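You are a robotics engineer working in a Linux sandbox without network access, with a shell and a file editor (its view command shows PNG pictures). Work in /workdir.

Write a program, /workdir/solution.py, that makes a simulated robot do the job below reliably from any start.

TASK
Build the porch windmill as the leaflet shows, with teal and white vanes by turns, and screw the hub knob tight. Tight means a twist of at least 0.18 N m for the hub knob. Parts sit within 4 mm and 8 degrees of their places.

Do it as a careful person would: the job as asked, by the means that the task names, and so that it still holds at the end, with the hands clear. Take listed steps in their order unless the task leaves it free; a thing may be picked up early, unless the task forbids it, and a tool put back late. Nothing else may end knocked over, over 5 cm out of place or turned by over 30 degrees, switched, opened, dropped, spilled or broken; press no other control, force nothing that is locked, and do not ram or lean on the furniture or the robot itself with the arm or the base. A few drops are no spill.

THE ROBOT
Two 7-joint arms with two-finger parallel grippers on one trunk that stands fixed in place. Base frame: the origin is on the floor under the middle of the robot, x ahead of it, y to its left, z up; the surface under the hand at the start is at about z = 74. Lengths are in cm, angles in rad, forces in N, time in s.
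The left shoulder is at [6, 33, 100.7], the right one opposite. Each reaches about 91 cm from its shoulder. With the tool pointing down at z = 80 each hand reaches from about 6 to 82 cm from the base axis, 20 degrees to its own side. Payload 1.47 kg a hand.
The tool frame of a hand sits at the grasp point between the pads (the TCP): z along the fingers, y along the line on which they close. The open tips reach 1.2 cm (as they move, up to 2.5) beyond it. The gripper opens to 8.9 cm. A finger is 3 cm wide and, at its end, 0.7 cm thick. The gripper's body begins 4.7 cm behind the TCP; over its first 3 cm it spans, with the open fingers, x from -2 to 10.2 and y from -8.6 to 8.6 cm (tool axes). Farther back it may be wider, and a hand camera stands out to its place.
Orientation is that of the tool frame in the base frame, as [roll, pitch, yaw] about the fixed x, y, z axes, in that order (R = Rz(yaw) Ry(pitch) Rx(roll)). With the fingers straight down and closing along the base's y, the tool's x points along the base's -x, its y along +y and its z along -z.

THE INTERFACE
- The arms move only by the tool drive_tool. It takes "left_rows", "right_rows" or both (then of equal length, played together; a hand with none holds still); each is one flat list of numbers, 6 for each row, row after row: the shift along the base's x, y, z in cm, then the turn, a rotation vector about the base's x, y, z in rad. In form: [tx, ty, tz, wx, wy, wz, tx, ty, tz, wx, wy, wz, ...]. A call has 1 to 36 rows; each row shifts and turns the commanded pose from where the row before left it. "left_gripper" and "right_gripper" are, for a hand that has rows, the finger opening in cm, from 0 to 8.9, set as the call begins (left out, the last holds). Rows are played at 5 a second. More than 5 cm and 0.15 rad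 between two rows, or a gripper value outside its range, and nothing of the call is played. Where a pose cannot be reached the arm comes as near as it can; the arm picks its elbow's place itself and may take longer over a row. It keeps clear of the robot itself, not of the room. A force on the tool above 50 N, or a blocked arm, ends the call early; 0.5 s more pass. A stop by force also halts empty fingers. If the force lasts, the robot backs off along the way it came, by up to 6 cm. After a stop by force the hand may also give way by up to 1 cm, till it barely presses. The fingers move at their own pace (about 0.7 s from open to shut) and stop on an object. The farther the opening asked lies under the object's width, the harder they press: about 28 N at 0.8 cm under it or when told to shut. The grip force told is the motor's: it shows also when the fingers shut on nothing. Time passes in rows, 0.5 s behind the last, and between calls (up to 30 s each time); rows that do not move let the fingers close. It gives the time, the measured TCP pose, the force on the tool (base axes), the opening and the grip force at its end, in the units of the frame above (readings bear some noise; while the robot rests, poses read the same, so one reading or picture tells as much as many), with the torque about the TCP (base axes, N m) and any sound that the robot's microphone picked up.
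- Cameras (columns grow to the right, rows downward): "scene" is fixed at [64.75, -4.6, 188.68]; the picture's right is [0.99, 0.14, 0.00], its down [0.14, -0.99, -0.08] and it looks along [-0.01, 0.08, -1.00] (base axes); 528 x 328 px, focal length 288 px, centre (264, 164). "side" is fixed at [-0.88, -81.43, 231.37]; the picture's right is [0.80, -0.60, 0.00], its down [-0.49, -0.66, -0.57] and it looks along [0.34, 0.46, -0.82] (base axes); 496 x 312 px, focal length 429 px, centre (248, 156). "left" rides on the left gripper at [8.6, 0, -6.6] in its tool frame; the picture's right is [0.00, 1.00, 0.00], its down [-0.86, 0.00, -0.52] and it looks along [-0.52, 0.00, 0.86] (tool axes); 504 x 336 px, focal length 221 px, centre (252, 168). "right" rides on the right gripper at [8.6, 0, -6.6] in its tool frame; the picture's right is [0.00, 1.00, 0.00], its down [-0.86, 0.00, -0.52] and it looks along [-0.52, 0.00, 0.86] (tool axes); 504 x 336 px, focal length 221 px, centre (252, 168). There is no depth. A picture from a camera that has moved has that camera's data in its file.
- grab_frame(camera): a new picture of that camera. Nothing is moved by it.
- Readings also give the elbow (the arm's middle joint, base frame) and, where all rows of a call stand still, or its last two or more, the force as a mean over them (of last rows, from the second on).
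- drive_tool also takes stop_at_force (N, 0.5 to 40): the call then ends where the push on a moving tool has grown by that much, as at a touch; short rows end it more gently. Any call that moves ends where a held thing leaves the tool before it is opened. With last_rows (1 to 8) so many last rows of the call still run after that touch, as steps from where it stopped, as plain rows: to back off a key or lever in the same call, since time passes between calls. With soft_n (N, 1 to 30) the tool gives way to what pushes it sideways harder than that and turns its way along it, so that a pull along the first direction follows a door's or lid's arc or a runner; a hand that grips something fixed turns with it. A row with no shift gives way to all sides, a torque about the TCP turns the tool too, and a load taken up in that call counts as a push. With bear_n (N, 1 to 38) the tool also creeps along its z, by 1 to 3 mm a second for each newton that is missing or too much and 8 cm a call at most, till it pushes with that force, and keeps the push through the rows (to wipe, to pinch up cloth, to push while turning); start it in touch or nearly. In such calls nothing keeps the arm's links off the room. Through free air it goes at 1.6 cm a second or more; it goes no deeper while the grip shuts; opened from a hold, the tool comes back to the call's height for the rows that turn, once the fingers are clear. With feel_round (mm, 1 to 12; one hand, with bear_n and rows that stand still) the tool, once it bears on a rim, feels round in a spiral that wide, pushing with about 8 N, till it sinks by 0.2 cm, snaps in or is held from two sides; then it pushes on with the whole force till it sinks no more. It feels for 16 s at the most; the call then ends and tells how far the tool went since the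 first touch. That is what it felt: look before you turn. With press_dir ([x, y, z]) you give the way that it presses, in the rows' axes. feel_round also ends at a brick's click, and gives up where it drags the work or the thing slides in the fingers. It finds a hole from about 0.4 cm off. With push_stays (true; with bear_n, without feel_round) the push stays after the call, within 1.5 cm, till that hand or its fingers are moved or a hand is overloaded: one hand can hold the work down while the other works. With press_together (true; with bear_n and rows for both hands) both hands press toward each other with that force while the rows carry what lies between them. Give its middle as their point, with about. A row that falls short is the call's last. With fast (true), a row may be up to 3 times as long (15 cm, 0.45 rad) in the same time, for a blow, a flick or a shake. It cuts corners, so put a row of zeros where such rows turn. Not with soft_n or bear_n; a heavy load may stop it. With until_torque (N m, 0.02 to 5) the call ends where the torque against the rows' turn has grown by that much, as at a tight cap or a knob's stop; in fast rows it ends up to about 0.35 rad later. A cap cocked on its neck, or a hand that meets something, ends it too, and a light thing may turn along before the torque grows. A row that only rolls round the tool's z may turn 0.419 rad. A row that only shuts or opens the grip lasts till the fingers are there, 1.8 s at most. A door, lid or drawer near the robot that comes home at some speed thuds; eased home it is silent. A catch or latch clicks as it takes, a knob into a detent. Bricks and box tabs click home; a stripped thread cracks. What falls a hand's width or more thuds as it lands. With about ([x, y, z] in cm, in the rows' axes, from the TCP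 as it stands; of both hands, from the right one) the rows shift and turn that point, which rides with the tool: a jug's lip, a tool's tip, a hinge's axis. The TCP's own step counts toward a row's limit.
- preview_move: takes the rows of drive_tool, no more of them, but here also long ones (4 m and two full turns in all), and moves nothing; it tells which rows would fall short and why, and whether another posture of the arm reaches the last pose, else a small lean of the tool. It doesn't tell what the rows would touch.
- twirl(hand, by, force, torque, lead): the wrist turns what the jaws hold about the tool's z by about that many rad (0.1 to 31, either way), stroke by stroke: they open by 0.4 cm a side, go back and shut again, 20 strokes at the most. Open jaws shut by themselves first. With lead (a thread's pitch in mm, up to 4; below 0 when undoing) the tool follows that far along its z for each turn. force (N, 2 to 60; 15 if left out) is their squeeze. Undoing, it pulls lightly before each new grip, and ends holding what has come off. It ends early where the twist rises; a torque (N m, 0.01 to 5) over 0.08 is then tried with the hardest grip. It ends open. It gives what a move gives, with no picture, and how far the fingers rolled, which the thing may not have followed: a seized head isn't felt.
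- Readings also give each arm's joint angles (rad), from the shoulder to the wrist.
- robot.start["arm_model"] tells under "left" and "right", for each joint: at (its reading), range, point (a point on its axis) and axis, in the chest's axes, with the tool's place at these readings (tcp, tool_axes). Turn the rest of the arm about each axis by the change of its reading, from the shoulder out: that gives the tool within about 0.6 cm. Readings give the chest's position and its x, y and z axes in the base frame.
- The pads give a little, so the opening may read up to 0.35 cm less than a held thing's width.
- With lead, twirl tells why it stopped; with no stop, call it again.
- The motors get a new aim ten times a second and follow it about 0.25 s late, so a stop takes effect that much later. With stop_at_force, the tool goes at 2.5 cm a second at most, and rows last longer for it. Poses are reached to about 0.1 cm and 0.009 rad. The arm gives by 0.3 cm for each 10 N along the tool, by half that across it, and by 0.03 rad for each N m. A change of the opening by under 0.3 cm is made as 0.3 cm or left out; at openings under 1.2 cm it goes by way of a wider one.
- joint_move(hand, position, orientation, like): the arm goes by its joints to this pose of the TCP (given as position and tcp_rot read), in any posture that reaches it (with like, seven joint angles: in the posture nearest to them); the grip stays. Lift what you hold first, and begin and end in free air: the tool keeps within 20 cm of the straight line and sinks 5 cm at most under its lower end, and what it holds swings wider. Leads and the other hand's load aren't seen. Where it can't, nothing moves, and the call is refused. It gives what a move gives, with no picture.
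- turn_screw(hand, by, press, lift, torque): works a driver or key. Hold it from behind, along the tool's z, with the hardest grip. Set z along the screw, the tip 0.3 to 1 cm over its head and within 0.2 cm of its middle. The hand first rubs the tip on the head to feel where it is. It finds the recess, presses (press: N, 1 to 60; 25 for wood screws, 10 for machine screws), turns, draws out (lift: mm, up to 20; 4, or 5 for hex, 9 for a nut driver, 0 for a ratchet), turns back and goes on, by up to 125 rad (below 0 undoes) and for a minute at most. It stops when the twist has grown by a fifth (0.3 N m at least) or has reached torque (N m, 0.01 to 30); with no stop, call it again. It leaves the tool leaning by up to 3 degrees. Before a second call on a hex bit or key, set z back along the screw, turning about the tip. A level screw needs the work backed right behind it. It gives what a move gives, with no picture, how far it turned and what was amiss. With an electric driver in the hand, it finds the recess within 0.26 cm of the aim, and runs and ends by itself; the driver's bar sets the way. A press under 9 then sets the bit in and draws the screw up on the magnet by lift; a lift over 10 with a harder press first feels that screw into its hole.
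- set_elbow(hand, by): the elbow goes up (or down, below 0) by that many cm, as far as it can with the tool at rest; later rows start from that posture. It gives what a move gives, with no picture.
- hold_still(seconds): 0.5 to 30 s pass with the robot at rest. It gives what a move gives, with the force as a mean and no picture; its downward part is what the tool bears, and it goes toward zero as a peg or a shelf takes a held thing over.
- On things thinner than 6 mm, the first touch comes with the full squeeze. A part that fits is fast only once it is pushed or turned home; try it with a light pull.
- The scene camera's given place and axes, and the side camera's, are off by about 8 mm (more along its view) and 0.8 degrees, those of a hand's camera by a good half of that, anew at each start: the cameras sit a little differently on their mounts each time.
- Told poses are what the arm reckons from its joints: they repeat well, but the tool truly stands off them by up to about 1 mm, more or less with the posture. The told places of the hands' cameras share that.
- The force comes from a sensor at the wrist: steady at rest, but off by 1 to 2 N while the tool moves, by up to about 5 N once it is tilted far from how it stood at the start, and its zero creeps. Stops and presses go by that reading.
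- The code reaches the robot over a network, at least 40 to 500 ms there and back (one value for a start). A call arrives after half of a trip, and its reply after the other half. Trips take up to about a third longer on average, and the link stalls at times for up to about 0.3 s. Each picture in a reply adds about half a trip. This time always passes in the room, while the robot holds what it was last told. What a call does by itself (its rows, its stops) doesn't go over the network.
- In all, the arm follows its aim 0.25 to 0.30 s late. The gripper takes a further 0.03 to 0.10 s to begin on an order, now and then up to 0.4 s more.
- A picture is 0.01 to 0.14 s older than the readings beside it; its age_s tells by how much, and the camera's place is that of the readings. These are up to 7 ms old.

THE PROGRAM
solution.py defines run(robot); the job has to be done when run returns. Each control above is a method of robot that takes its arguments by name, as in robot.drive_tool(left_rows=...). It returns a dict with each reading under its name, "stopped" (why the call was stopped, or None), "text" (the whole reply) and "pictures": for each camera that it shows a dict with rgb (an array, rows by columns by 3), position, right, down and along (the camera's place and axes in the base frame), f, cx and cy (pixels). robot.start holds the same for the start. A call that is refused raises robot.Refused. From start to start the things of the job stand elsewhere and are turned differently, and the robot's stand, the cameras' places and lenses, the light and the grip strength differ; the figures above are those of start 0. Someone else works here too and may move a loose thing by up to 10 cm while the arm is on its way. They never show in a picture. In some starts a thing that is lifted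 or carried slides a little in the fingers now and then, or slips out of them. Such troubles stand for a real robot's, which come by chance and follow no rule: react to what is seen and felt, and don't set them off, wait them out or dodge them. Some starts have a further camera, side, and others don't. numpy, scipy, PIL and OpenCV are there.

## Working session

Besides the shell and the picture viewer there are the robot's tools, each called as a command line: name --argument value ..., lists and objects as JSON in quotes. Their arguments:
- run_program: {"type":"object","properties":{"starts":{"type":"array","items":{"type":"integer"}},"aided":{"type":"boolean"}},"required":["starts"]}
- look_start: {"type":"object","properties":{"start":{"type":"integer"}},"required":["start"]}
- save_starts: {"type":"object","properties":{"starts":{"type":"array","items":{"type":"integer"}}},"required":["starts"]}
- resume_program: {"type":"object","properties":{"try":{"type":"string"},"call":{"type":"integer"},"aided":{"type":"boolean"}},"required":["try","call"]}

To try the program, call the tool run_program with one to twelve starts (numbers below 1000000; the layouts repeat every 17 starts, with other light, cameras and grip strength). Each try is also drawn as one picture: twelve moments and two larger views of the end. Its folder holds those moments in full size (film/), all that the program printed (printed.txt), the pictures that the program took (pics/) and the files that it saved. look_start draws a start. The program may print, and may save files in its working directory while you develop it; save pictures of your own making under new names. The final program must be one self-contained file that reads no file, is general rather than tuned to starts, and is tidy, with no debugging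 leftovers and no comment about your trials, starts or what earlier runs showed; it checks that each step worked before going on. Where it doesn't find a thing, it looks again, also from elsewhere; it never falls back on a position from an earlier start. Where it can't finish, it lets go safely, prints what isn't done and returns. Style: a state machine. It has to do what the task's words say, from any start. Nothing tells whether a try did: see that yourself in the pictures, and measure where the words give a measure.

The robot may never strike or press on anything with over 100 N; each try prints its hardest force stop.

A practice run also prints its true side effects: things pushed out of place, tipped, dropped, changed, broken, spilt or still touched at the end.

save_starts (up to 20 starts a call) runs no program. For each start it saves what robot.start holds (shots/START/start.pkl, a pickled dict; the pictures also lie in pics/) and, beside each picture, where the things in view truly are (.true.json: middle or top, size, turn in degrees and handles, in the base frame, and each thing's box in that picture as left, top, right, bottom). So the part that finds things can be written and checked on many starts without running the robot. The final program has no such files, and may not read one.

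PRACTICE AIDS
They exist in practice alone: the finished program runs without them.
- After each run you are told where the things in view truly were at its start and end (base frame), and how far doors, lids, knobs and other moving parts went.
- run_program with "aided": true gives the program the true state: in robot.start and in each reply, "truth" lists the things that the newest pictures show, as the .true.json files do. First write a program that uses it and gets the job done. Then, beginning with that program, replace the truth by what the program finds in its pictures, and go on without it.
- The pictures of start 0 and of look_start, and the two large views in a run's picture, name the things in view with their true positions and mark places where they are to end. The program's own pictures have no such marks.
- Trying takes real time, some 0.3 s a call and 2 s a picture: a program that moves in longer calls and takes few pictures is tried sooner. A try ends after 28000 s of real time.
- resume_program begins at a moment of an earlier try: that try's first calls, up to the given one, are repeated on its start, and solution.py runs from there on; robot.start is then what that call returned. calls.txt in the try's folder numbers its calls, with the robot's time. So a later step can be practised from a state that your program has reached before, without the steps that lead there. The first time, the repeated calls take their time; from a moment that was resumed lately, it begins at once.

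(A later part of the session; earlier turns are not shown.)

View /workdir/tmp/scenes0.png

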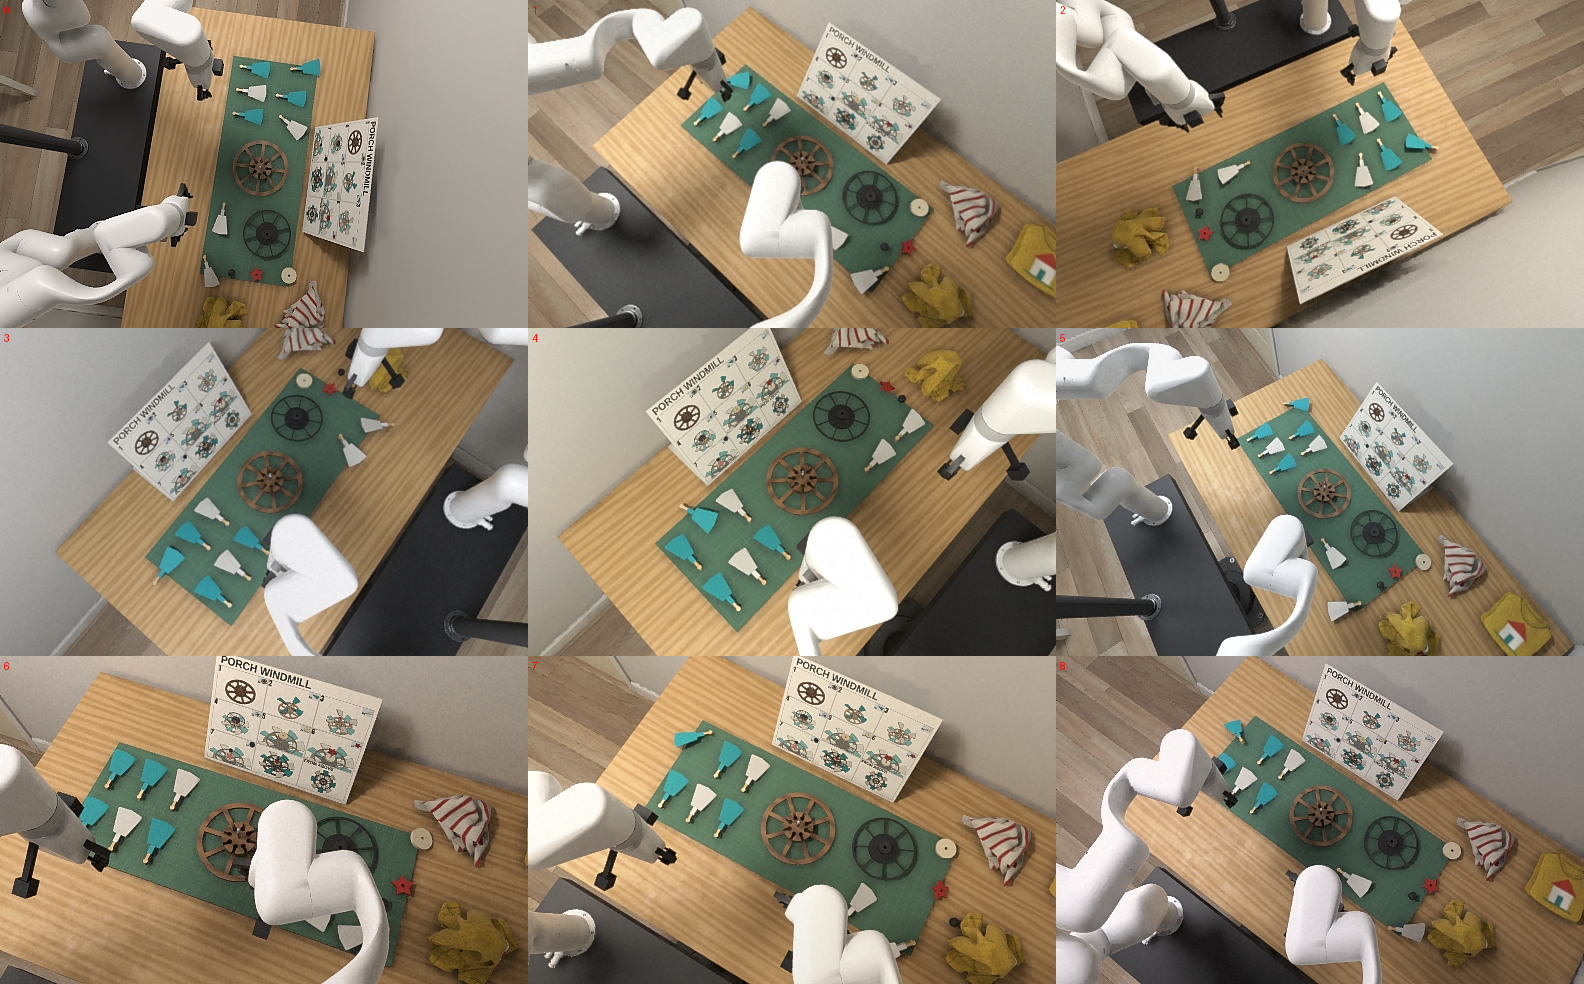

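View /workdir/tmp/scenes1.png

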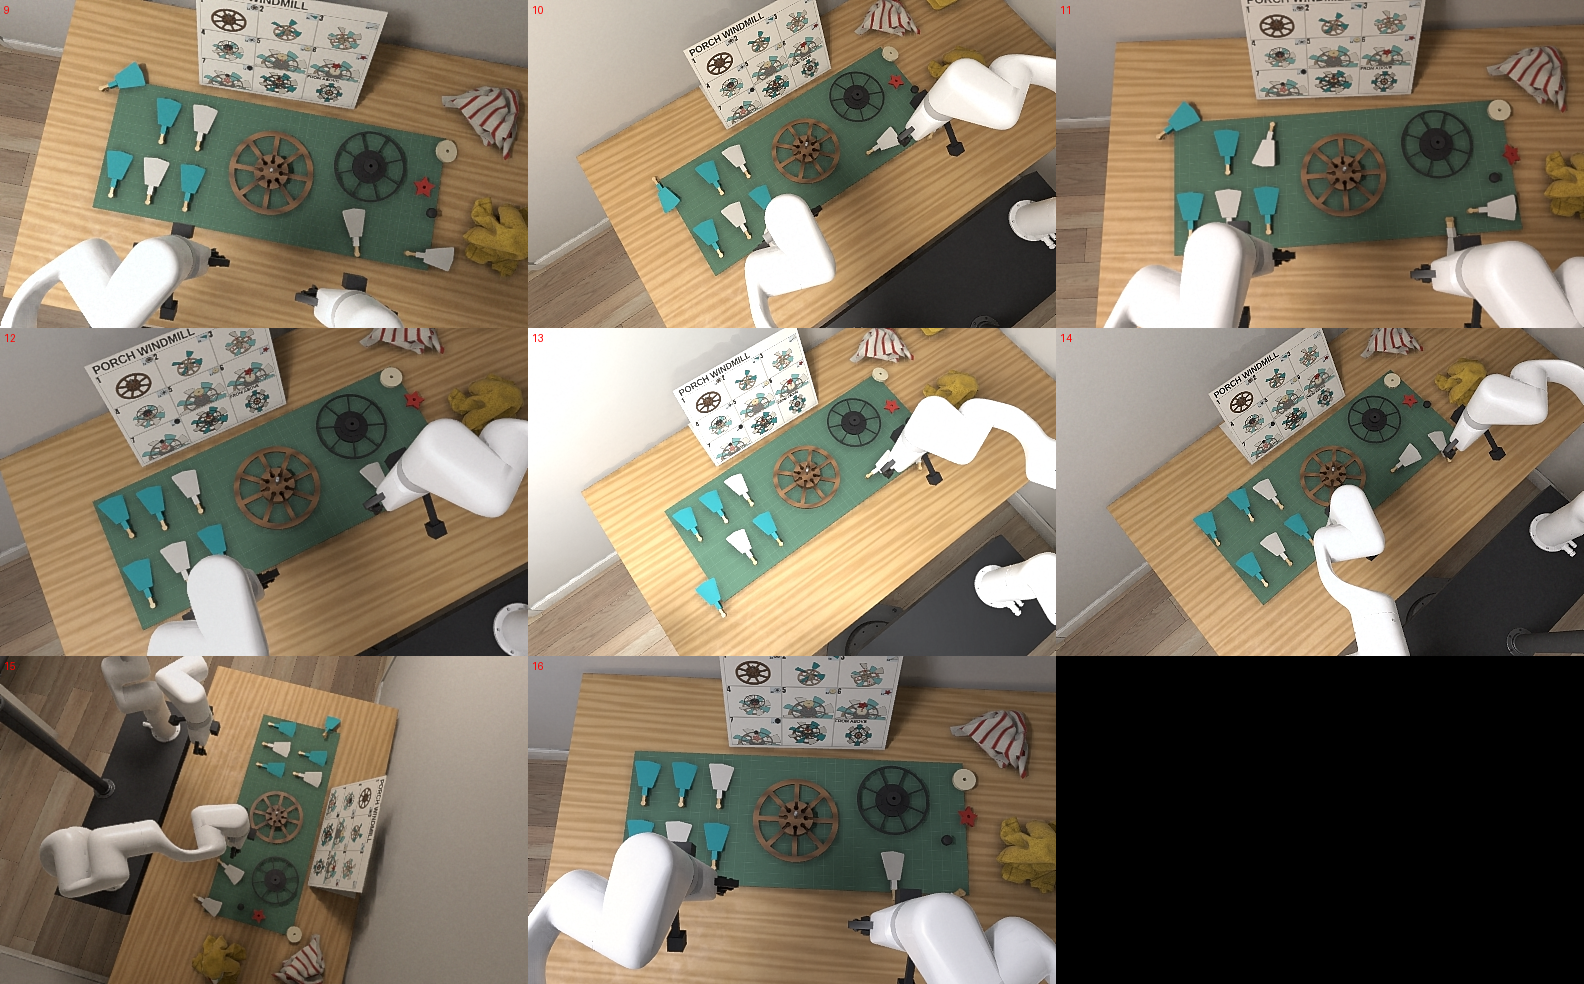

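```bash
cd /workdir; python3 - <<'E'
import json,pickle,glob
for i in range(17):
    d=pickle.load(open(f'/workdir/shots/{i}/start.pkl','rb'))
    T={}
    print('---',i,list(d['pictures']),d['left_position'],d['right_position'],d['left_tcp_rot'],d['right_tcp_rot'], d['pictures']['scene']['position'])
    for f in glob.glob(f'/workdir/shots/{i}/pics/*.true.json'):
        for x in json.load(open(f))['things']:
            k=(x['name'],tuple(x.get('centre',[])))
            x.pop('box',None)
            T[k]=x
    for k in sorted(T):
        x=T[k]
        if 'size' not in x: print('   ??',x); continue
        if x['name']=='windmill vane' and x['tilt']==0 and x['centre'][2]==76.3 and abs(x['yaw'])<8: continue
        print('  ',x['name'],x['centre'],x['yaw'],x['tilt'],x['foot_top_z'], {k:v for k,v in x.items() if k not in('name','centre','size','yaw','tilt','box','foot_top_z')} or '')
E
```

```text
--- 0 ['scene', 'right', 'left', 'side'] [44.87, 24.59, 105.14] [43.58, -15.61, 103.51] [-3.142, 0.0, -3.141] [3.142, 0.0, -3.14] [ 64.75  -4.6  188.68]
   barn star [67.3, -38.9, 75.3] 88.0 0 [74.9, 75.8] 
   hub disc [80.0, -37.5, 75.4] 176.0 0 [74.9, 75.9] 
   hub knob [58.1, -39.4, 76.0] 28.0 0 [74.9, 77.0] 
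   project board [63.5, 2.1, 74.4] -90.0 0 [74.0, 74.9] 
   spoked hoop [69.5, -23.0, 76.1] -90.0 0 [74.9, 77.3] 
   windmill back [63.5, 2.1, 78.7] -90.0 0 [74.9, 82.5] 
   windmill vane [49.2, -39.8, 76.3] -65.0 0 [74.9, 77.6] 
   windmill vane [51.3, -19.3, 76.3] -90.0 0 [74.9, 77.6] 
   windmill vane [73.3, 20.5, 76.3] -31.0 0 [74.9, 77.6] 
   windmill vane [75.9, 44.4, 76.3] 12.0 0 [74.9, 77.6] 
--- 1 ['scene', 'right', 'left', 'side'] [58.3, 22.72, 99.35] [42.53, -18.31, 107.71] [-3.141, 0.0, -3.14] [-3.141, 0.002, 3.138] [ 34.34 -28.69 186.  ]
   barn star [64.0, -52.2, 75.3] -2.0 19 [74.0, 76.6] 
   hub disc [77.3, -47.9, 75.4] 37.0 0 [74.9, 75.9] 
   hub knob [59.0, -46.5, 76.0] -90.0 0 [74.9, 77.0] 
   project board [63.0, -8.0, 74.4] -90.0 0 [74.0, 74.9] 
   spoked hoop [69.2, -33.0, 76.1] -90.0 0 [74.9, 77.3] 
   windmill back [63.0, -8.0, 78.7] -90.0 0 [74.9, 82.5] 
   windmill vane [49.0, -48.6, 76.3] 156.0 0 [74.9, 77.6] 
   windmill vane [51.0, -29.5, 76.3] -90.0 0 [74.9, 77.6] 
   windmill vane [71.7, 33.6, 76.3] -52.0 0 [74.9, 77.6] 
--- 2 ['scene', 'right', 'left', 'side'] [48.03, 29.53, 103.39] [42.6, -17.97, 107.42] [-3.141, 0.0, -3.14] [-3.141, 0.0, -3.142] [ 83.57  -2.38 190.  ]
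   barn star [66.2, -37.7, 75.3] -88.0 0 [74.9, 75.8] 
   hub disc [80.1, -37.7, 75.4] -43.0 19 [73.6, 77.2] 
   hub knob [58.3, -36.7, 76.0] -88.0 0 [74.9, 77.0] 
   project board [61.0, 1.9, 74.4] -88.0 0 [74.0, 74.9] 
   spoked hoop [68.1, -22.9, 76.1] -88.0 0 [74.9, 77.3] 
   windmill back [61.0, 1.9, 78.7] -88.0 0 [74.9, 82.5] 
   windmill vane [48.3, -34.5, 76.3] -25.0 0 [74.9, 77.6] 
   windmill vane [49.8, -20.0, 76.3] -88.0 0 [74.9, 77.6] 
   windmill vane [69.6, 21.2, 76.3] -22.0 0 [74.9, 77.6] 
   windmill vane [70.6, 45.4, 76.3] -131.0 0 [74.9, 77.6] 
--- 3 ['scene', 'right', 'left', 'side'] [42.04, 19.38, 105.83] [55.28, -32.06, 102.73] [-3.142, 0.0, 3.142] [3.141, 0.0, 3.14] [ 40.05  29.4  185.07]
   barn star [67.1, -43.6, 75.3] -110.0 0 [74.9, 75.8] 
   hub disc [76.4, -40.5, 75.4] -88.0 0 [74.9, 75.9] 
   hub knob [67.7, -52.3, 75.1] -106.0 0 [74.0, 76.1] 
   project board [62.4, -1.4, 74.4] -88.0 0 [74.0, 74.9] 
   spoked hoop [69.3, -26.2, 76.1] -88.0 0 [74.9, 77.3] 
   windmill back [62.4, -1.4, 78.7] -88.0 0 [74.9, 82.5] 
   windmill vane [44.9, -41.4, 76.1] 42.0 9 [73.7, 78.5] 
   windmill vane [47.9, -27.3, 76.3] 157.0 0 [74.9, 77.6] 
   windmill vane [70.6, 41.1, 76.3] -85.0 0 [74.9, 77.6] 
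   ?? {'name': 'yellow t-shirt', 'centre': [56.7, -62.9, 77.4], 'corners': [[47.1, -67.5, 74.3], [60.2, -74.3, 74.8], [65.2, -56.5, 74.9], [50.4, -54.7, 75.5]], 'top_z': 85.6, 'own_corners': [[66.4, -59.7, 74.3], [57.1, -59.4, 74.1], [49.8, -55.7, 74.4], [60.1, -72.5, 74.1]], 'lies_open': 0.23, 'neck': [47.2, -67.0, 75.1]}
--- 4 ['scene', 'right', 'left', 'side'] [44.58, 12.28, 106.02] [39.15, -24.74, 109.9] [3.14, 0.0, 3.14] [3.14, 0.002, 3.14] [ 42.71  23.48 181.49]
   barn star [71.1, -52.3, 75.3] -89.0 18 [74.0, 76.5] 
   hub disc [81.2, -50.5, 75.4] 56.0 0 [74.9, 75.9] 
   hub knob [64.0, -51.6, 76.0] -64.0 0 [74.9, 77.0] 
   project board [68.0, -8.0, 74.4] -90.0 0 [74.0, 74.9] 
   spoked hoop [74.2, -33.0, 76.1] -90.0 0 [74.9, 77.3] 
   windmill back [68.0, -8.0, 78.7] -90.0 0 [74.9, 82.5] 
   windmill vane [56.0, -44.5, 76.3] -90.0 0 [74.9, 77.6] 
   windmill vane [56.0, -29.5, 76.3] -90.0 0 [74.9, 77.6] 
   windmill vane [82.6, 21.8, 76.3] -164.0 0 [74.9, 77.6] 
--- 5 ['scene', 'right', 'left', 'side'] [44.46, 24.74, 107.94] [42.38, -18.45, 103.0] [-3.141, 0.0, 3.138] [3.14, 0.0, -3.14] [ 40.5  -32.73 186.18]
   barn star [71.2, -39.7, 75.3] -178.0 0 [74.9, 75.8] 
   hub disc [82.4, -42.6, 75.3] -71.0 16 [73.8, 76.8] 
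   hub knob [63.5, -40.1, 76.0] -51.0 0 [74.9, 77.0] 
   project board [66.8, 1.7, 74.4] -89.0 0 [74.0, 74.9] 
   spoked hoop [73.5, -23.2, 76.1] -89.0 0 [74.9, 77.3] 
   windmill back [66.8, 1.7, 78.7] -89.0 0 [74.9, 82.5] 
   windmill vane [48.2, -39.0, 75.9] 161.0 12 [73.2, 78.6] 
   windmill vane [55.2, -20.1, 76.3] -89.0 0 [74.9, 77.6] 
   windmill vane [80.8, 45.8, 76.3] -36.0 0 [74.9, 77.6] 
--- 6 ['scene', 'right', 'left', 'side'] [38.26, 26.1, 109.61] [45.42, -8.94, 104.48] [3.14, 0.003, -3.138] [-3.14, -0.002, -3.141] [ 21.97 -13.82 183.62]
   barn star [65.3, -35.0, 75.3] -2.0 0 [74.9, 75.8] 
   hub disc [79.5, -37.2, 75.3] 163.0 18 [73.7, 76.9] 
   hub knob [59.0, -31.5, 76.0] -90.0 0 [74.9, 77.0] 
   project board [63.0, 7.0, 74.4] -90.0 0 [74.0, 74.9] 
   spoked hoop [69.2, -18.0, 76.1] -90.0 0 [74.9, 77.3] 
   windmill back [63.0, 7.0, 78.7] -90.0 0 [74.9, 82.5] 
   windmill vane [50.6, -29.1, 76.3] 121.0 0 [74.9, 77.6] 
   windmill vane [51.0, -14.5, 76.3] -90.0 0 [74.9, 77.6] 
--- 7 ['scene', 'right', 'left', 'side'] [36.59, 13.95, 108.79] [40.65, -22.1, 105.22] [-3.141, 0.0, -3.14] [-3.141, 0.002, -3.141] [ 36.84 -19.14 189.01]
   barn star [66.8, -51.0, 75.4] -56.0 20 [73.7, 77.0] 
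   hub disc [78.3, -47.7, 75.4] -138.0 0 [74.9, 75.9] 
   hub knob [60.2, -58.2, 75.3] -90.0 58 [73.3, 77.2] 
   project board [62.7, -7.0, 74.4] -89.0 0 [74.0, 74.9] 
   spoked hoop [69.5, -31.9, 76.1] -89.0 0 [74.9, 77.3] 
   windmill back [62.7, -7.0, 78.7] -89.0 0 [74.9, 82.5] 
   windmill vane [45.4, -46.4, 76.1] 140.0 18 [72.7, 79.5] 
   windmill vane [51.0, -32.1, 76.3] -16.0 0 [74.9, 77.6] 
   windmill vane [72.3, 36.0, 76.3] 133.0 0 [74.9, 77.6] 
--- 8 ['scene', 'right', 'left', 'side'] [45.73, 33.64, 101.03] [38.79, -5.42, 107.66] [-3.141, 0.0, 3.142] [3.141, 0.0, 3.141] [ 35.94  -6.97 189.75]
   barn star [64.5, -32.7, 75.3] -173.0 0 [74.9, 75.8] 
   hub disc [78.7, -32.4, 75.4] -156.0 0 [74.9, 75.9] 
   hub knob [58.0, -29.2, 76.0] -63.0 0 [74.9, 77.0] 
   project board [63.1, 11.1, 74.4] -91.0 0 [74.0, 74.9] 
   spoked hoop [69.0, -14.0, 76.1] -91.0 0 [74.9, 77.3] 
   windmill back [63.1, 11.1, 78.7] -91.0 0 [74.9, 82.5] 
   windmill vane [47.5, -33.0, 76.2] -63.0 10 [73.7, 78.7] 
   windmill vane [50.9, -10.2, 76.3] -91.0 0 [74.9, 77.6] 
   windmill vane [71.2, 55.5, 76.2] 63.0 19 [72.7, 79.7] 
--- 9 ['scene', 'right', 'left', 'side'] [41.28, 20.97, 105.42] [38.25, -8.19, 108.49] [-3.142, 0.002, -3.14] [3.141, 0.0, -3.14] [ 49.8    8.02 192.67]
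   barn star [65.9, -31.7, 75.3] -90.0 0 [74.9, 75.8] 
   hub disc [76.1, -36.3, 75.3] 72.0 17 [73.8, 76.9] 
   hub knob [59.3, -34.4, 76.0] 85.0 0 [74.9, 77.0] 
   project board [62.2, 8.1, 74.4] -90.0 0 [74.0, 74.9] 
   spoked hoop [68.4, -16.9, 76.1] -90.0 0 [74.9, 77.3] 
   windmill back [62.2, 8.1, 78.7] -90.0 0 [74.9, 82.5] 
   windmill vane [48.4, -35.1, 76.3] -87.0 0 [74.9, 77.6] 
   windmill vane [50.9, -15.8, 76.3] 13.0 0 [74.9, 77.6] 
   windmill vane [78.9, 51.7, 76.3] -58.0 0 [74.9, 77.6] 
--- 10 ['scene', 'right', 'left', 'side'] [42.35, 32.56, 101.94] [45.43, -8.91, 101.06] [3.141, 0.0, -3.14] [3.142, 0.0, -3.141] [ 35.29  37.59 187.5 ]
   barn star [66.8, -27.8, 75.3] -90.0 0 [74.9, 75.8] 
   hub disc [76.2, -32.9, 75.2] 45.0 15 [73.7, 76.7] 
   hub knob [60.4, -30.8, 76.0] -55.0 0 [74.9, 77.0] 
   project board [63.2, 12.0, 74.4] -90.0 0 [74.0, 74.9] 
   spoked hoop [69.3, -13.0, 76.1] -90.0 0 [74.9, 77.3] 
   windmill back [63.2, 12.0, 78.7] -90.0 0 [74.9, 82.5] 
   windmill vane [46.6, -28.9, 76.3] -64.0 0 [74.9, 77.6] 
   windmill vane [51.1, -9.4, 76.3] -90.0 0 [74.9, 77.6] 
   windmill vane [76.4, 56.8, 75.4] -177.0 0 [74.0, 76.7] 
--- 11 ['scene', 'right', 'left', 'side'] [40.54, 22.23, 107.29] [36.8, -13.4, 108.61] [3.141, 0.0, -3.141] [-3.142, 0.0, -3.142] [ 37.12   8.9  191.09]
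   barn star [65.8, -41.3, 75.3] -64.0 20 [73.7, 77.0] 
   hub disc [77.8, -39.7, 75.4] -4.0 0 [74.9, 75.9] 
   hub knob [59.5, -35.8, 76.0] -88.0 0 [74.9, 77.0] 
   project board [62.1, 2.8, 74.4] -88.0 0 [74.0, 74.9] 
   spoked hoop [69.2, -22.0, 76.1] -88.0 0 [74.9, 77.3] 
   windmill back [62.1, 2.8, 78.7] -88.0 0 [74.9, 82.5] 
   windmill vane [43.8, -23.9, 76.0] -172.0 35 [71.9, 80.2] 
   windmill vane [51.4, -34.1, 76.3] -88.0 0 [74.9, 77.6] 
   windmill vane [70.7, 22.2, 76.3] 167.0 0 [74.9, 77.6] 
   windmill vane [77.3, 46.5, 76.3] -51.0 0 [74.9, 77.6] 
--- 12 ['scene', 'right', 'left', 'side'] [40.5, 22.4, 103.46] [44.11, -13.88, 100.35] [-3.141, 0.0, -3.141] [-3.142, 0.0, -3.14] [ 35.15  18.64 185.5 ]
   barn star [67.7, -41.8, 75.3] 83.0 0 [74.9, 75.8] 
   hub disc [76.6, -39.9, 75.4] 61.0 0 [74.9, 75.9] 
   hub knob [58.3, -39.8, 76.0] 138.0 0 [74.9, 77.0] 
   project board [62.8, 2.1, 74.4] -90.0 0 [74.0, 74.9] 
   spoked hoop [68.8, -22.9, 76.1] -90.0 0 [74.9, 77.3] 
   windmill back [62.8, 2.1, 78.7] -90.0 0 [74.9, 82.5] 
   windmill vane [43.4, -38.7, 76.0] -157.0 14 [73.0, 79.0] 
   windmill vane [72.9, 40.6, 76.3] 8.0 0 [74.9, 77.6] 
--- 13 ['scene', 'right', 'left', 'side'] [47.15, 64.14, 101.32] [49.89, -23.96, 100.0] [3.141, 0.0, -3.14] [-3.14, -0.002, -3.142] [ 34.    23.92 199.01]
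   barn star [72.0, -47.5, 75.3] -90.0 0 [74.9, 75.8] 
   hub disc [84.0, -52.7, 75.2] 71.0 14 [73.8, 76.5] 
   hub knob [63.4, -48.2, 76.0] -2.0 0 [74.9, 77.0] 
   project board [68.4, -7.7, 74.4] -90.0 0 [74.0, 74.9] 
   spoked hoop [74.5, -32.7, 76.1] -90.0 0 [74.9, 77.3] 
   windmill back [68.4, -7.7, 78.7] -90.0 0 [74.9, 82.5] 
   windmill vane [52.8, -42.5, 76.3] -34.0 0 [74.9, 77.6] 
   windmill vane [53.4, 38.0, 75.5] -2.0 12 [73.4, 77.5] 
   windmill vane [56.3, -29.2, 76.3] -90.0 0 [74.9, 77.6] 
--- 14 ['scene', 'right', 'left', 'side'] [45.76, 22.9, 101.43] [42.85, -17.66, 104.62] [-3.141, 0.0, -3.14] [-3.14, 0.002, 3.14] [ 28.24  45.87 215.32]
   barn star [70.2, -33.0, 75.3] -90.0 0 [74.9, 75.8] 
   hub disc [79.8, -34.0, 75.4] 104.0 0 [74.9, 75.9] 
   hub knob [64.5, -36.1, 76.0] 24.0 0 [74.9, 77.0] 
   project board [66.6, 6.8, 74.4] -90.0 0 [74.0, 74.9] 
   spoked hoop [72.7, -18.2, 76.1] -90.0 0 [74.9, 77.3] 
   windmill back [66.6, 6.8, 78.7] -90.0 0 [74.9, 82.5] 
   windmill vane [49.6, -28.0, 76.3] -20.0 0 [74.9, 77.6] 
   windmill vane [54.5, -14.7, 76.3] -90.0 0 [74.9, 77.6] 
   windmill vane [77.7, 35.6, 76.3] -10.0 0 [74.9, 77.6] 
   windmill vane [78.5, 48.7, 76.3] -9.0 0 [74.9, 77.6] 
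--- 15 ['scene', 'right', 'left', 'side'] [34.86, 17.85, 109.87] [53.88, -9.18, 100.37] [-3.142, 0.0, -3.14] [3.142, 0.0, -3.14] [ 68.65 -29.9  224.57]
   barn star [66.8, -32.8, 75.3] -90.0 0 [74.9, 75.8] 
   hub disc [81.4, -35.9, 75.2] 60.0 14 [73.7, 76.6] 
   hub knob [59.0, -31.5, 76.0] -90.0 0 [74.9, 77.0] 
   porch windmill leaflet [91.8, 4.5, 87.3] -90.0 0 [74.0, 100.5] 
   project board [63.0, 7.0, 74.4] -90.0 0 [74.0, 74.9] 
   spoked hoop [69.2, -18.0, 76.1] -90.0 0 [74.9, 77.3] 
   windmill back [63.0, 7.0, 78.7] -90.0 0 [74.9, 82.5] 
   windmill vane [45.6, -33.4, 76.3] -15.0 0 [74.9, 77.6] 
   windmill vane [50.5, -18.8, 76.3] -25.0 0 [74.9, 77.6] 
   windmill vane [74.9, 52.1, 76.1] 76.0 35 [71.8, 80.3] 
--- 16 ['scene', 'right', 'left', 'side'] [41.74, 19.9, 109.11] [36.17, -14.81, 109.09] [-3.142, 0.0, 3.14] [3.141, 0.0, -3.14] [ 35.32   2.69 188.46]
   barn star [65.6, -41.4, 75.3] -25.0 17 [73.9, 76.8] 
   hub disc [75.5, -41.1, 75.4] 42.0 0 [74.9, 75.9] 
   hub knob [58.8, -35.8, 76.0] -90.0 0 [74.9, 77.0] 
   project board [62.7, 2.8, 74.4] -90.0 0 [74.0, 74.9] 
   spoked hoop [69.0, -22.2, 76.1] -90.0 0 [74.9, 77.3] 
   windmill back [62.7, 2.8, 78.7] -90.0 0 [74.9, 82.5] 
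   windmill vane [42.9, -34.5, 75.7] 121.0 39 [72.0, 79.4] 
```

```bash
mkdir -p /workdir/dev; cd /workdir; cat > dev/probe_lib.py <<'E'
import numpy as np, pickle, json, math
from scipy.spatial.transform import Rotation as Rot
DOWN = np.diag([-1.0, 1.0, -1.0])
def rz(a): return Rot.from_rotvec([0,0,a]).as_matrix()
def ry(a): return Rot.from_rotvec([0,a,0]).as_matrix()
def rx(a): return Rot.from_rotvec([a,0,0]).as_matrix()
CAM_P=np.array([8.6,0,-6.6]); CAM_A=np.array([-0.518,0,0.8554])
class P:
    def __init__(s, robot):
        s.r=robot; s.last=robot.start; s.log=[]; s.truth=robot.start.get('truth')
    def pose(s,h):
        return np.array(s.last[h+'_position'],float), Rot.from_euler('xyz',s.last[h+'_tcp_rot']).as_matrix()
    def took(s,rep):
        if 'left_position' in rep: s.last=rep
        if rep.get('truth'): s.truth=rep['truth']
        return rep
    def move(s,h,p,R=None,grip=None,step=4.0,astep=0.13,tail=0,**kw):
        p0,R0=s.pose(h)
        if R is None: R=R0
        d=np.array(p,float)-p0; w=Rot.from_matrix(R@R0.T).as_rotvec()
        n=max(1,int(math.ceil(max(np.linalg.norm(d)/step,np.linalg.norm(w)/astep))))
        rows=[list(d/n)+list(w/n)]*n+[[0]*6]*tail
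        while rows:
            a={h+'_rows':[float(x) for r in rows[:36] for x in r]}; rows=rows[36:]
            if grip is not None: a[h+'_gripper']=grip
            rep=s.took(s.r.drive_tool(**a,**kw))
            if rep['stopped']: print('STOP',rep['stopped']); break
        p1,R1=s.pose(h)
        print(h,'t=%.1f'%rep['time_s'],'to',np.round(p,2),'err',np.round(p1-p,2),np.round(Rot.from_matrix(R1@R.T).as_rotvec(),3),'F',rep[h+'_ft_force'],'open',rep[h+'_opening'],'q',rep[h+'_joint angles'])
        return rep
    def snap(s,c,name):
        rep=s.took(s.r.grab_frame(camera=c))
        s.log.append(dict(name=name,cam=c,pic=rep['pictures'][c],truth=rep.get('truth'),read={k:v for k,v in s.last.items() if k not in('pictures','text','truth','arm_model')}))
        return rep
    def look(s,h,target,dist,R,name):
        cam=np.array(target)-dist*R@CAM_A
        s.move(h,cam-R@CAM_P,R); s.snap(h,name)
    def save(s):
        pickle.dump(s.log,open('log.pkl','wb'))
    def thing(s,name): return [t for t in s.truth if t['name']==name]
E
cat > dev/p1.py <<'E'
def run(robot):
    s=P(robot)
    print(s.truth)
    rep=s.move('right',[45,-25,105]); print(rep['text']); print(rep.keys(), rep['pictures'].keys())
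    R=ry(-0.65)@DOWN
    s.move('left',[60,10,105],R)
    s.look('left',[92,2,87],30,R,'leaf_all')
    print(s.snap('scene','scene')['text'])
    for z,x in((95,95),(87,91.5),(80,88)):
        for y in (12,2,-8):
            s.look('left',[x,y,z+1],19,R,f'leaf_{z}_{y}')
        s.move('left',s.pose('left')[0]+[-3,0,0])
    s.move('left',[60,10,105],R)
    for nm,Rr,d in (('a',DOWN,24),('b',DOWN,18),('top',ry(0.5)@DOWN,20),('top2',ry(0.5)@DOWN,16),('low',ry(-0.5)@DOWN,18)):
        s.look('left',[63.5,2.1,78],d,Rr,'back_'+nm)
    s.move('left',[55,20,100],DOWN)
    for nm,Rr,d in (('a',DOWN,15),('top',ry(0.5)@DOWN,14),('low',ry(-0.6)@DOWN,14),('side',rz(-1.57)@ry(-0.6)@DOWN,14),('side2',rz(-1.57)@DOWN,14)):
        s.move('left',s.pose('left')[0]+[0,0,4])
        s.look('left',[55,22.1,77],d,Rr,'vane_'+nm)
    s.move('left',[50,30,100],DOWN)
    for nm,t in (('hoop',[69.5,-23,76]),('disc',[80,-37.5,76]),('star',[67.3,-38.9,76]),('knob',[58.1,-39.4,76])):
        for n2,Rr,d in (('a',DOWN,15),('top',ry(0.4)@DOWN,15),('low',ry(-0.6)@DOWN,15)):
            s.move('right',s.pose('right')[0]+[0,0,4])
            s.look('right',t,d+(4 if nm=='hoop' else 0),Rr,nm+'_'+n2)
    s.save()
E
cat dev/probe_lib.py dev/p1.py > solution.py
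```

```text
(no output)
```

run_program --starts '[0]' --aided true

```text
start 0: the program ran to its end; ended at 100 s after 90 calls; force stops 0; side effects: none; picture: runs/002_start0/film.png
truly, at the start (base frame, cm): windmill back middle [63.5, 2.1, 78.7], turned -90.0 degrees; windmill vane middle [55.6, 22.1, 76.3], turned 0.0 degrees; windmill vane middle [73.3, 20.5, 76.3], turned -31.0 degrees; windmill vane middle [55.7, 31.8, 76.3], turned 0.0 degrees; windmill vane middle [71.7, 31.7, 76.3], turned 0.0 degrees; windmill vane middle [55.7, 41.5, 76.3], turned 0.0 degrees; windmill vane middle [75.9, 44.4, 76.3], turned 12.0 degrees; windmill vane middle [51.3, -19.3, 76.3], turned -90.0 degrees; windmill vane middle [49.2, -39.8, 76.3], turned -65.0 degrees; spoked hoop middle [69.5, -23.0, 76.1], turned -90.0 degrees; hub disc middle [80.0, -37.5, 75.4], turned 176.0 degrees; barn star middle [67.3, -38.9, 75.3], turned 88.0 degrees; hub knob middle [58.1, -39.4, 76.0], turned 28.0 degrees; project board middle [63.5, 2.1, 74.4], turned -90.0 degrees
truly, at the end (base frame, cm): windmill back middle [63.5, 2.1, 78.7], turned -90.0 degrees; windmill vane middle [55.6, 22.1, 76.3], turned 0.0 degrees; windmill vane middle [73.3, 20.5, 76.3], turned -31.0 degrees; windmill vane middle [55.7, 31.8, 76.3], turned 0.0 degrees; windmill vane middle [71.7, 31.7, 76.3], turned 0.0 degrees; windmill vane middle [55.7, 41.5, 76.3], turned 0.0 degrees; windmill vane middle [75.9, 44.4, 76.3], turned 12.0 degrees; windmill vane middle [51.3, -19.3, 76.3], turned -90.0 degrees; windmill vane middle [49.2, -39.8, 76.3], turned -65.0 degrees; spoked hoop middle [69.5, -23.0, 76.1], turned -90.0 degrees; hub disc middle [80.0, -37.5, 75.4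], turned 176.0 degrees; barn star middle [67.3, -38.9, 75.3], turned 88.0 degrees; hub knob middle [58.1, -39.4, 76.0], turned 28.0 degrees; yellow t-shirt middle [56.7, -57.9, 77.4], its own corners (two of the hem, then the upper outer ends) [[66.4, -54.7, 74.3], [57.1, -54.4, 74.1], [49.8, -50.7, 74.4], [60.1, -67.4, 74.1]], the middle of its top edge [47.2, -62.0, 75.1], 23% lying open; tea towel middle [88.1, -51.2, 76.2], its own corners [[76.6, -57.0, 74.7], [81.6, -51.6, 74.1], [91.1, -38.5, 74.1], [82.3, -56.8, 76.8]], 21% lying open; project board middle [63.5, 2.1, 74.4], turned -90.0 degrees
 err [-4.05  1.23  3.16] [-0.001 -0.454  0.002] F [0.0, -0.1, -0.3] open 8.88 q [-0.18, 1.286, 0.651, 0.436, -0.628, 1.449, -3.063]
right t=78.7 to [ 79.14 -36.27  88.58] err [-0.17  0.07 -2.04] [ 0.    -0.003 -0.001] F [-0.5, 0.2, 0.1] open 8.88 q [-0.162, 1.272, 0.639, 0.396, -0.613, 1.489, -3.072]
right t=80.5 to [ 77.17 -37.5   81.61] err [0.04 0.03 0.13] [ 0.003 -0.006 -0.004] F [-0.4, 0.4, 0.1] open 8.88 q [-0.834, 1.045, 0.955, 1.597, -1.452, 0.52, -2.354]
right t=81.8 to [ 77.21 -37.47  85.74] err [ 0.01 -0.06 -0.06] [ 0.002  0.002 -0.001] F [-0.3, -0.1, -0.2] open 8.88 q [-0.876, 1.004, 1.037, 1.611, -1.382, 0.585, -2.416]
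right t=83.5 to [ 68.13 -38.9   82.23] err [-0.08  0.03 -0.  ] [-0.002 -0.004  0.006] F [-0.6, -0.5, -0.6] open 8.88 q [-0.815, 1.016, 1.086, 1.464, -0.927, 1.223, -2.756]
right t=84.8 to [ 68.05 -38.87  86.23] err [ 0.06 -0.05  0.05] [-0.     0.002 -0.   ] F [0.1, 0.2, -0.2] open 8.88 q [-0.827, 0.983, 1.147, 1.424, -0.904, 1.309, -2.772]
right t=86.7 to [ 70.49 -38.9   81.42] err [-0.62  0.05  1.01] [-0.002 -0.093 -0.003] F [0.0, -0.4, -0.2] open 8.88 q [-0.255, 1.337, 0.925, 0.428, -0.866, 1.845, -3.053]
right t=88.2 to [ 69.87 -38.85  86.43] err [-0.15 -0.08 -0.92] [ 0.002 -0.014 -0.003] F [0.2, -0.3, -0.4] open 8.88 q [-0.223, 1.339, 1.075, 0.325, -1.011, 1.934, -3.07]
right t=90.5 to [ 64.47 -38.9   81.61] err [-0.04  0.03  0.11] [-0.007 -0.001 -0.003] F [-0.2, -0.5, 0.2] open 8.88 q [-1.342, 1.105, 1.302, 2.11, -1.831, 0.702, -2.15]
right t=91.7 to [ 64.43 -38.87  85.72] err [-0.05 -0.05 -0.04] [ 0.002  0.002 -0.001] F [-0.4, -0.3, 0.3] open 8.88 q [-1.388, 1.054, 1.389, 2.122, -1.71, 0.73, -2.217]
right t=93.6 to [ 58.93 -39.4   82.23] err [0.07 0.09 0.05] [0.004 0.002 0.004] F [-0.3, -0.2, 0.1] open 8.88 q [-1.194, 1.058, 1.377, 1.874, -1.11, 1.258, -2.59]
right t=94.7 to [ 59.   -39.31  86.28] err [-0.02 -0.16 -0.09] [ 0.    -0.002 -0.002] F [-0.5, -0.2, -0.6] open 8.88 q [-1.216, 1.005, 1.44, 1.852, -1.044, 1.312, -2.616]
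right t=96.4 to [ 61.29 -39.4   81.42] err [-0.    0.13  0.03] [0.001 0.001 0.   ] F [0.6, -0.7, 0.0] open 8.88 q [-0.728, 1.169, 1.171, 1.23, -0.908, 1.738, -2.782]
right t=97.5 to [ 61.29 -39.27  85.45] err [ 0.   -0.02 -0.02] [ 0.    -0.001  0.   ] F [-0.1, -0.1, -0.7] open 8.88 q [-0.728, 1.131, 1.22, 1.194, -0.894, 1.813, -2.784]
right t=99.8 to [ 55.27 -39.4   81.61] err [0.   0.09 0.03] [-0.001  0.001  0.003] F [-1.1, -0.3, 0.1] open 8.88 q [-1.632, 0.995, 1.375, 2.416, -1.904, 0.625, -2.065]
```

```bash
cd /workdir; ls runs/002_start0 runs/002_start0/pics | head -30; cut -c1-230 runs/002_start0/printed.txt | sed -n 2,75p; head -5 runs/002_start0/calls.txt | cut -c1-300
```

```text
runs/002_start0:
calls.txt
film
film.png
log.pkl
pics
printed.txt
solution.py

runs/002_start0/pics:
000_left.json
000_left.png
000_right.json
000_right.png
000_scene.json
000_scene.png
000_side.json
000_side.png
005_left.json
005_left.png
006_scene.json
006_scene.png
008_left.json
008_left.png
010_left.json
010_left.png
012_left.json
012_left.png
016_left.json
016_left.png
right t=1.4 to [ 45 -25 105] err [-0.03 -0.1   0.  ] [0.002 0.    0.   ] F [-0.5, -0.1, 0.2] open 8.88 q [1.321, -0.503, -0.899, 2.07, -0.391, 1.414, -2.59]
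time_s: 1.4
left_position: [44.88, 24.55, 105.14]
left_tcp_rot: [-3.142, 0.0, -3.141]
left_ft_force: [0.0, 0.1, 0.0]
left_wrist_torque: [0.0, 0.01, 0.0]
left_opening: 8.88
left_gripper_force: 0.0
left_joint angles: [1.215, -0.44, -0.82, 2.072, -0.323, 1.389, -2.637]
left_elbow: [6.39, 43.01, 128.71]
right_position: [44.97, -25.1, 105.0]
right_tcp_rot: [3.14, 0.0, -3.14]
right_ft_force: [-0.5, -0.1, 0.2]
right_wrist_torque: [0.01, -0.08, -0.01]
right_opening: 8.88
right_gripper_force: 0.0
right_joint angles: [1.321, -0.503, -0.899, 2.07, -0.391, 1.414, -2.59]
right_elbow: [7.18, -44.9, 127.91]
right joints allow a turn about the tool's z of: [5.934, -1.047]
chest position: [-0.01, 0.01, 100.7]
chest axes: [[1.0, -0.0001, 0.0], [0.0001, 1.0, 0.0], [0.0, 0.0, 1.0]]
dict_keys(['stopped', 'text', 'time_s', 'left_position', 'left_tcp_rot', 'left_ft_force', 'left_wrist_torque', 'left_opening', 'left_gripper_force', 'left_joint angles', 'left_elbow', 'right_position', 'right_tcp_rot', 'right_ft_f
left t=3.5 to [ 60  10 105] err [ 0.02 -0.06  0.02] [ 0.001 -0.001 -0.003] F [-0.1, -0.8, -0.6] open 8.88 q [1.23, -0.01, -0.764, 2.044, -0.536, 0.572, -2.306]
left t=5.3 to [74.94  2.   97.97] err [-0.06  0.07 -0.1 ] [0.001 0.002 0.001] F [0.3, 0.2, -0.6] open 8.88 q [0.864, 0.693, -0.539, 1.382, 0.044, 0.56, -2.641]
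taken
left t=7.8 to [ 88.17  12.   102.93] err [-2.1  -1.46 -0.72] [-0.001 -0.001 -0.002] F [0.4, 0.1, 0.0] open 8.88 q [0.389, 1.15, -0.36, 0.384, 0.147, 1.0, -2.838]
left t=8.9 to [ 88.17   2.   102.93] err [-2.16  8.37 -0.82] [-0.     0.001 -0.001] F [0.4, 0.2, 0.1] open 8.88 q [0.386, 1.164, -0.36, 0.36, 0.145, 1.012, -2.833]
left t=10.1 to [ 88.17  -8.   102.93] err [-2.24 18.14 -0.87] [-0.     0.001 -0.001] F [0.0, 0.0, -0.5] open 8.88 q [0.393, 1.159, -0.358, 0.372, 0.14, 1.007, -2.829]
left t=11.7 to [ 82.93  10.14 102.06] err [ 0.02 -0.02  0.13] [-0.    -0.002  0.   ] F [0.3, 0.1, -0.2] open 8.88 q [0.485, 0.819, -0.288, 0.983, -0.002, 0.74, -2.787]
left t=12.9 to [84.67 12.   94.93] err [-0.01 -0.09 -0.02] [-0.001  0.001 -0.002] F [0.5, -0.2, -0.1] open 8.88 q [0.438, 0.906, -0.257, 1.038, -0.003, 0.593, -2.798]
left t=14.6 to [84.67  2.   94.93] err [-0.14  0.52 -0.04] [-0.    -0.001 -0.001] F [-0.1, -0.2, -0.4] open 8.88 q [0.483, 1.248, -0.279, 0.403, -0.019, 0.909, -2.66]
left t=15.8 to [84.67 -8.   94.93] err [-0.24 10.29 -0.03] [-0.    -0.001 -0.001] F [-0.1, 0.0, -0.1] open 8.88 q [0.487, 1.248, -0.281, 0.401, -0.019, 0.909, -2.658]
left t=17.1 to [81.43  2.29 94.9 ] err [ 0.02  0.   -0.01] [ 0.001 -0.002  0.001] F [0.4, 0.2, 0.0] open 8.88 q [0.614, 0.946, -0.34, 0.976, -0.028, 0.658, -2.63]
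left t=18.6 to [81.17 12.   87.93] err [ 0.01  0.08 -0.  ] [-0.     0.001 -0.001] F [0.1, 0.5, -0.2] open 8.88 q [0.497, 0.843, -0.283, 1.361, -0.04, 0.344, -2.733]
left t=20.9 to [81.17  2.   87.93] err [ 0.03 -0.01 -0.05] [-0.     0.001 -0.001] F [-0.3, 0.1, -0.2] open 8.88 q [0.632, 1.016, -0.353, 1.058, -0.026, 0.518, -2.594]
left t=23.3 to [81.17 -8.   87.93] err [-0.19  2.32  0.02] [-0.005 -0.003  0.002] F [0.1, 0.4, -0.1] open 8.88 q [0.616, 1.351, -0.354, 0.41, -0.024, 0.841, -2.492]
left t=24.7 to [77.98 -5.68 87.95] err [0.02 0.01 0.05] [-0.001 -0.002 -0.001] F [0.3, -0.3, -0.1] open 8.88 q [0.747, 1.066, -0.386, 0.96, -0.066, 0.602, -2.445]
left t=27.8 to [ 60  10 105] err [ 0.01 -0.11 -0.12] [-0.003  0.001 -0.002] F [0.1, 0.1, -0.1] open 8.88 q [1.127, -0.007, -0.665, 2.046, -0.529, 0.567, -2.307]
left t=30.3 to [59.67  2.1  91.93] err [0.04 0.11 0.1 ] [ 0.007  0.002 -0.002] F [0.2, -0.3, 0.1] open 8.88 q [0.874, 0.602, -0.487, 1.41, 0.281, 1.204, -2.784]
left t=31.9 to [62.78  2.1  86.8 ] err [-0.08 -0.04  0.04] [ 0.001  0.001 -0.004] F [0.2, 0.3, 0.1] open 8.88 q [0.796, 0.744, -0.436, 1.323, 0.321, 1.143, -2.817]
left t=33.2 to [66.99  2.1  88.07] err [-2.42 -0.15 -0.57] [-0.001 -0.289  0.004] F [-0.2, -0.9, 0.2] open 8.88 q [0.56, 1.119, -0.361, 0.579, 0.403, 1.67, -2.773]
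left t=34.4 to [67.17  2.1  84.07] err [-2.58  0.06  3.04] [-0.001 -0.273  0.001] F [-0.1, 0.2, -0.9] open 8.88 q [0.492, 1.257, -0.304, 0.319, 0.38, 1.787, -2.733]
left t=37.6 to [58.65  2.1  85.37] err [0.03 0.04 0.01] [-0.005  0.002  0.002] F [0.0, 0.0, 0.0] open 8.88 q [1.395, 0.583, -0.843, 2.033, 0.342, 0.316, -2.716]
left t=39.9 to [ 55  20 100] err [0.03 0.05 0.02] [ 0.002 -0.005  0.002] F [0.6, 0.8, -0.2] open 8.88 q [1.222, 0.19, -1.04, 1.82, 0.171, 1.225, -3.007]
left t=40.7 to [ 55.03  20.05 104.02] err [-0.08 -0.05  0.04] [ 0.002  0.001 -0.002] F [0.1, -0.1, 0.3] open 8.88 q [1.211, 0.166, -1.03, 1.719, 0.143, 1.335, -2.986]
left t=42.8 to [55.83 22.1  83.23] err [ 0.03  0.   -0.09] [-0.002  0.003  0.002] F [0.3, -0.4, 0.0] open 8.88 q [0.604, 0.34, -0.41, 2.051, 0.194, 0.787, -3.061]
left t=44.0 to [55.86 22.1  87.14] err [0.05 0.04 0.09] [-0.002 -0.001  0.   ] F [0.0, 0.0, -0.2] open 8.88 q [0.609, 0.267, -0.419, 2.018, 0.145, 0.885, -3.028]
left t=45.6 to [58.76 22.1  81.07] err [-0.06 -0.04 -0.11] [ 0.001  0.001 -0.002] F [-0.1, -0.2, -0.1] open 8.88 q [0.276, 0.84, -0.164, 1.257, 0.185, 1.555, -3.06]
left t=46.8 to [58.7  22.06 84.96] err [-0.05  0.02 -0.07] [0. 0. 0.] F [0.0, -0.1, -0.7] open 8.88 q [0.269, 0.791, -0.159, 1.223, 0.173, 1.635, -3.047]
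left t=49.4 to [53.08 22.1  82.2 ] err [-0.04  0.    0.12] [-0.001  0.001  0.001] F [0.0, -0.7, -0.3] open 8.88 q [1.26, 0.339, -1.126, 2.594, -0.698, -0.26, -2.159]
left t=50.5 to [53.04 22.1  86.32] err [ 0.12  0.01 -0.02] [ 0.003  0.    -0.   ] F [0.2, -0.1, -0.3] open 8.88 q [1.557, 0.166, -1.422, 2.585, -0.763, -0.084, -2.176]
left t=54.5 to [55.   24.02 82.2 ] err [-0.9  -0.91  1.78] [-0.003  0.004  0.711] F [0.1, 0.0, -0.2] open 8.88 q [-1.449, 1.401, 1.503, 2.379, -1.545, 0.801, -3.058]
left t=56.4 to [54.1  23.11 87.98] err [-0.02  0.02  0.09] [0. 0. 0.] F [-0.1, 0.2, 0.2] open 8.88 q [-1.445, 1.639, 1.689, 2.375, -1.573, 1.101, -3.061]
left t=57.3 to [55.   20.75 82.38] err [-0.93  2.39  5.66] [-0.577 -0.21   0.691] F [-0.1, 0.1, 0.1] open 8.88 q [-1.445, 1.637, 1.689, 2.375, -1.573, 1.101, -3.061]
left t=59.9 to [ 50  30 100] err [-0.03  0.02 -0.07] [ 0.002  0.005 -0.002] F [0.4, -0.3, 0.2] open 8.88 q [-1.286, 1.103, 1.967, 1.979, -0.979, 1.712, -2.313]
right t=60.8 to [ 44.96 -25.03 108.99] err [-0.05  0.    0.02] [0. 0. 0.] F [-0.1, -0.5, -0.5] open 8.88 q [1.323, -0.483, -0.866, 1.955, -0.363, 1.518, -2.606]
right t=63.4 to [ 68.26 -23.    85.65] err [0.08 0.09 0.02] [-0.     0.002  0.002] F [0.1, -0.2, 0.4] open 8.88 q [0.304, 0.665, -0.194, 1.436, 0.138, 1.056, -3.061]
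right t=65.3 to [ 68.34 -22.91  89.67] err [-0.07 -0.04 -0.18] [ 0.    -0.002  0.   ] F [0.0, -0.1, -0.3] open 8.88 q [0.298, 0.621, -0.19, 1.393, 0.12, 1.138, -3.051]
right t=67.5 to [ 72.11 -23.    85.37] err [-1.54  0.06  1.89] [ 0.004 -0.164  0.002] F [-1.1, -0.2, 0.0] open 8.88 q [0.173, 1.168, -0.133, 0.469, 0.152, 1.744, -3.03]
right t=68.7 to [ 70.57 -22.94  91.26] err [-0.17 -0.05 -3.1 ] [0. 0. 0.] F [0.1, -0.1, -0.2] open 8.88 q [0.162, 1.218, -0.127, 0.349, 0.152, 1.812, -3.021]
right t=71.8 to [ 63.02 -23.    83.27] err [ 0.08  0.   -0.08] [ 0.003 -0.002 -0.005] F [-0.3, 0.0, 0.4] open 8.88 q [0.564, 0.389, -0.407, 2.295, -0.202, -0.106, -2.7]
right t=73.0 to [ 63.1  -23.    87.19] err [-0.02 -0.08 -0.03] [0.    0.002 0.001] F [-0.5, -0.3, 0.1] open 8.88 q [0.583, 0.279, -0.429, 2.293, -0.232, 0.002, -2.702]
right t=75.5 to [ 80.83 -37.5   82.23] err [-1.51  1.26  0.47] [-0.002 -0.052  0.002] F [-0.2, -0.3, -0.4] open 8.88 q [-0.154, 1.325, 0.578, 0.4, -0.567, 1.428, -3.081]
right t=76.6 to [ 79.32 -36.24  86.7 ] err [-0.2  -0.01 -2.13] [0. 0. 0.] F [-0.1, -0.1, 0.0] open 8.88 q [-0.155, 1.316, 0.642, 0.37, -0.625, 1.475, -3.079]
right t=77.5 to [ 83.19 -37.5   81.42] err [-4.05  1.23  3.16] [-0.001 -0.454  0.002] F [0.0, -0.1, -0.3] open 8.88 q [-0.18, 1.286, 0.651, 0.436, -0.628, 1.449, -3.063]
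right t=78.7 to [ 79.14 -36.27  88.58] err [-0.17  0.07 -2.04] [ 0.    -0.003 -0.001] F [-0.5, 0.2, 0.1] open 8.88 q [-0.162, 1.272, 0.639, 0.396, -0.613, 1.489, -3.072]
right t=80.5 to [ 77.17 -37.5   81.61] err [0.04 0.03 0.13] [ 0.003 -0.006 -0.004] F [-0.4, 0.4, 0.1] open 8.88 q [-0.834, 1.045, 0.955, 1.597, -1.452, 0.52, -2.354]
right t=81.8 to [ 77.21 -37.47  85.74] err [ 0.01 -0.06 -0.06] [ 0.002  0.002 -0.001] F [-0.3, -0.1, -0.2] open 8.88 q [-0.876, 1.004, 1.037, 1.611, -1.382, 0.585, -2.416]
right t=83.5 to [ 68.13 -38.9   82.23] err [-0.08  0.03 -0.  ] [-0.002 -0.004  0.006] F [-0.6, -0.5, -0.6] open 8.88 q [-0.815, 1.016, 1.086, 1.464, -0.927, 1.223, -2.756]
right t=84.8 to [ 68.05 -38.87  86.23] err [ 0.06 -0.05  0.05] [-0.     0.002 -0.   ] F [0.1, 0.2, -0.2] open 8.88 q [-0.827, 0.983, 1.147, 1.424, -0.904, 1.309, -2.772]
right t=86.7 to [ 70.49 -38.9   81.42] err [-0.62  0.05  1.01] [-0.002 -0.093 -0.003] F [0.0, -0.4, -0.2] open 8.88 q [-0.255, 1.337, 0.925, 0.428, -0.866, 1.845, -3.053]
right t=88.2 to [ 69.87 -38.85  86.43] err [-0.15 -0.08 -0.92] [ 0.002 -0.014 -0.003] F [0.2, -0.3, -0.4] open 8.88 q [-0.223, 1.339, 1.075, 0.325, -1.011, 1.934, -3.07]
right t=90.5 to [ 64.47 -38.9   81.61] err [-0.04  0.03  0.11] [-0.007 -0.001 -0.003] F [-0.2, -0.5, 0.2] open 8.88 q [-1.342, 1.105, 1.302, 2.11, -1.831, 0.702, -2.15]
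right t=91.7 to [ 64.43 -38.87  85.72] err [-0.05 -0.05 -0.04] [ 0.002  0.002 -0.001] F [-0.4, -0.3, 0.3] open 8.88 q [-1.388, 1.054, 1.389, 2.122, -1.71, 0.73, -2.217]
1 1.4 s drive_tool
2 3.5 s drive_tool
3 5.3 s drive_tool
4 5.5 s grab_frame
5 5.8 s grab_frame
```

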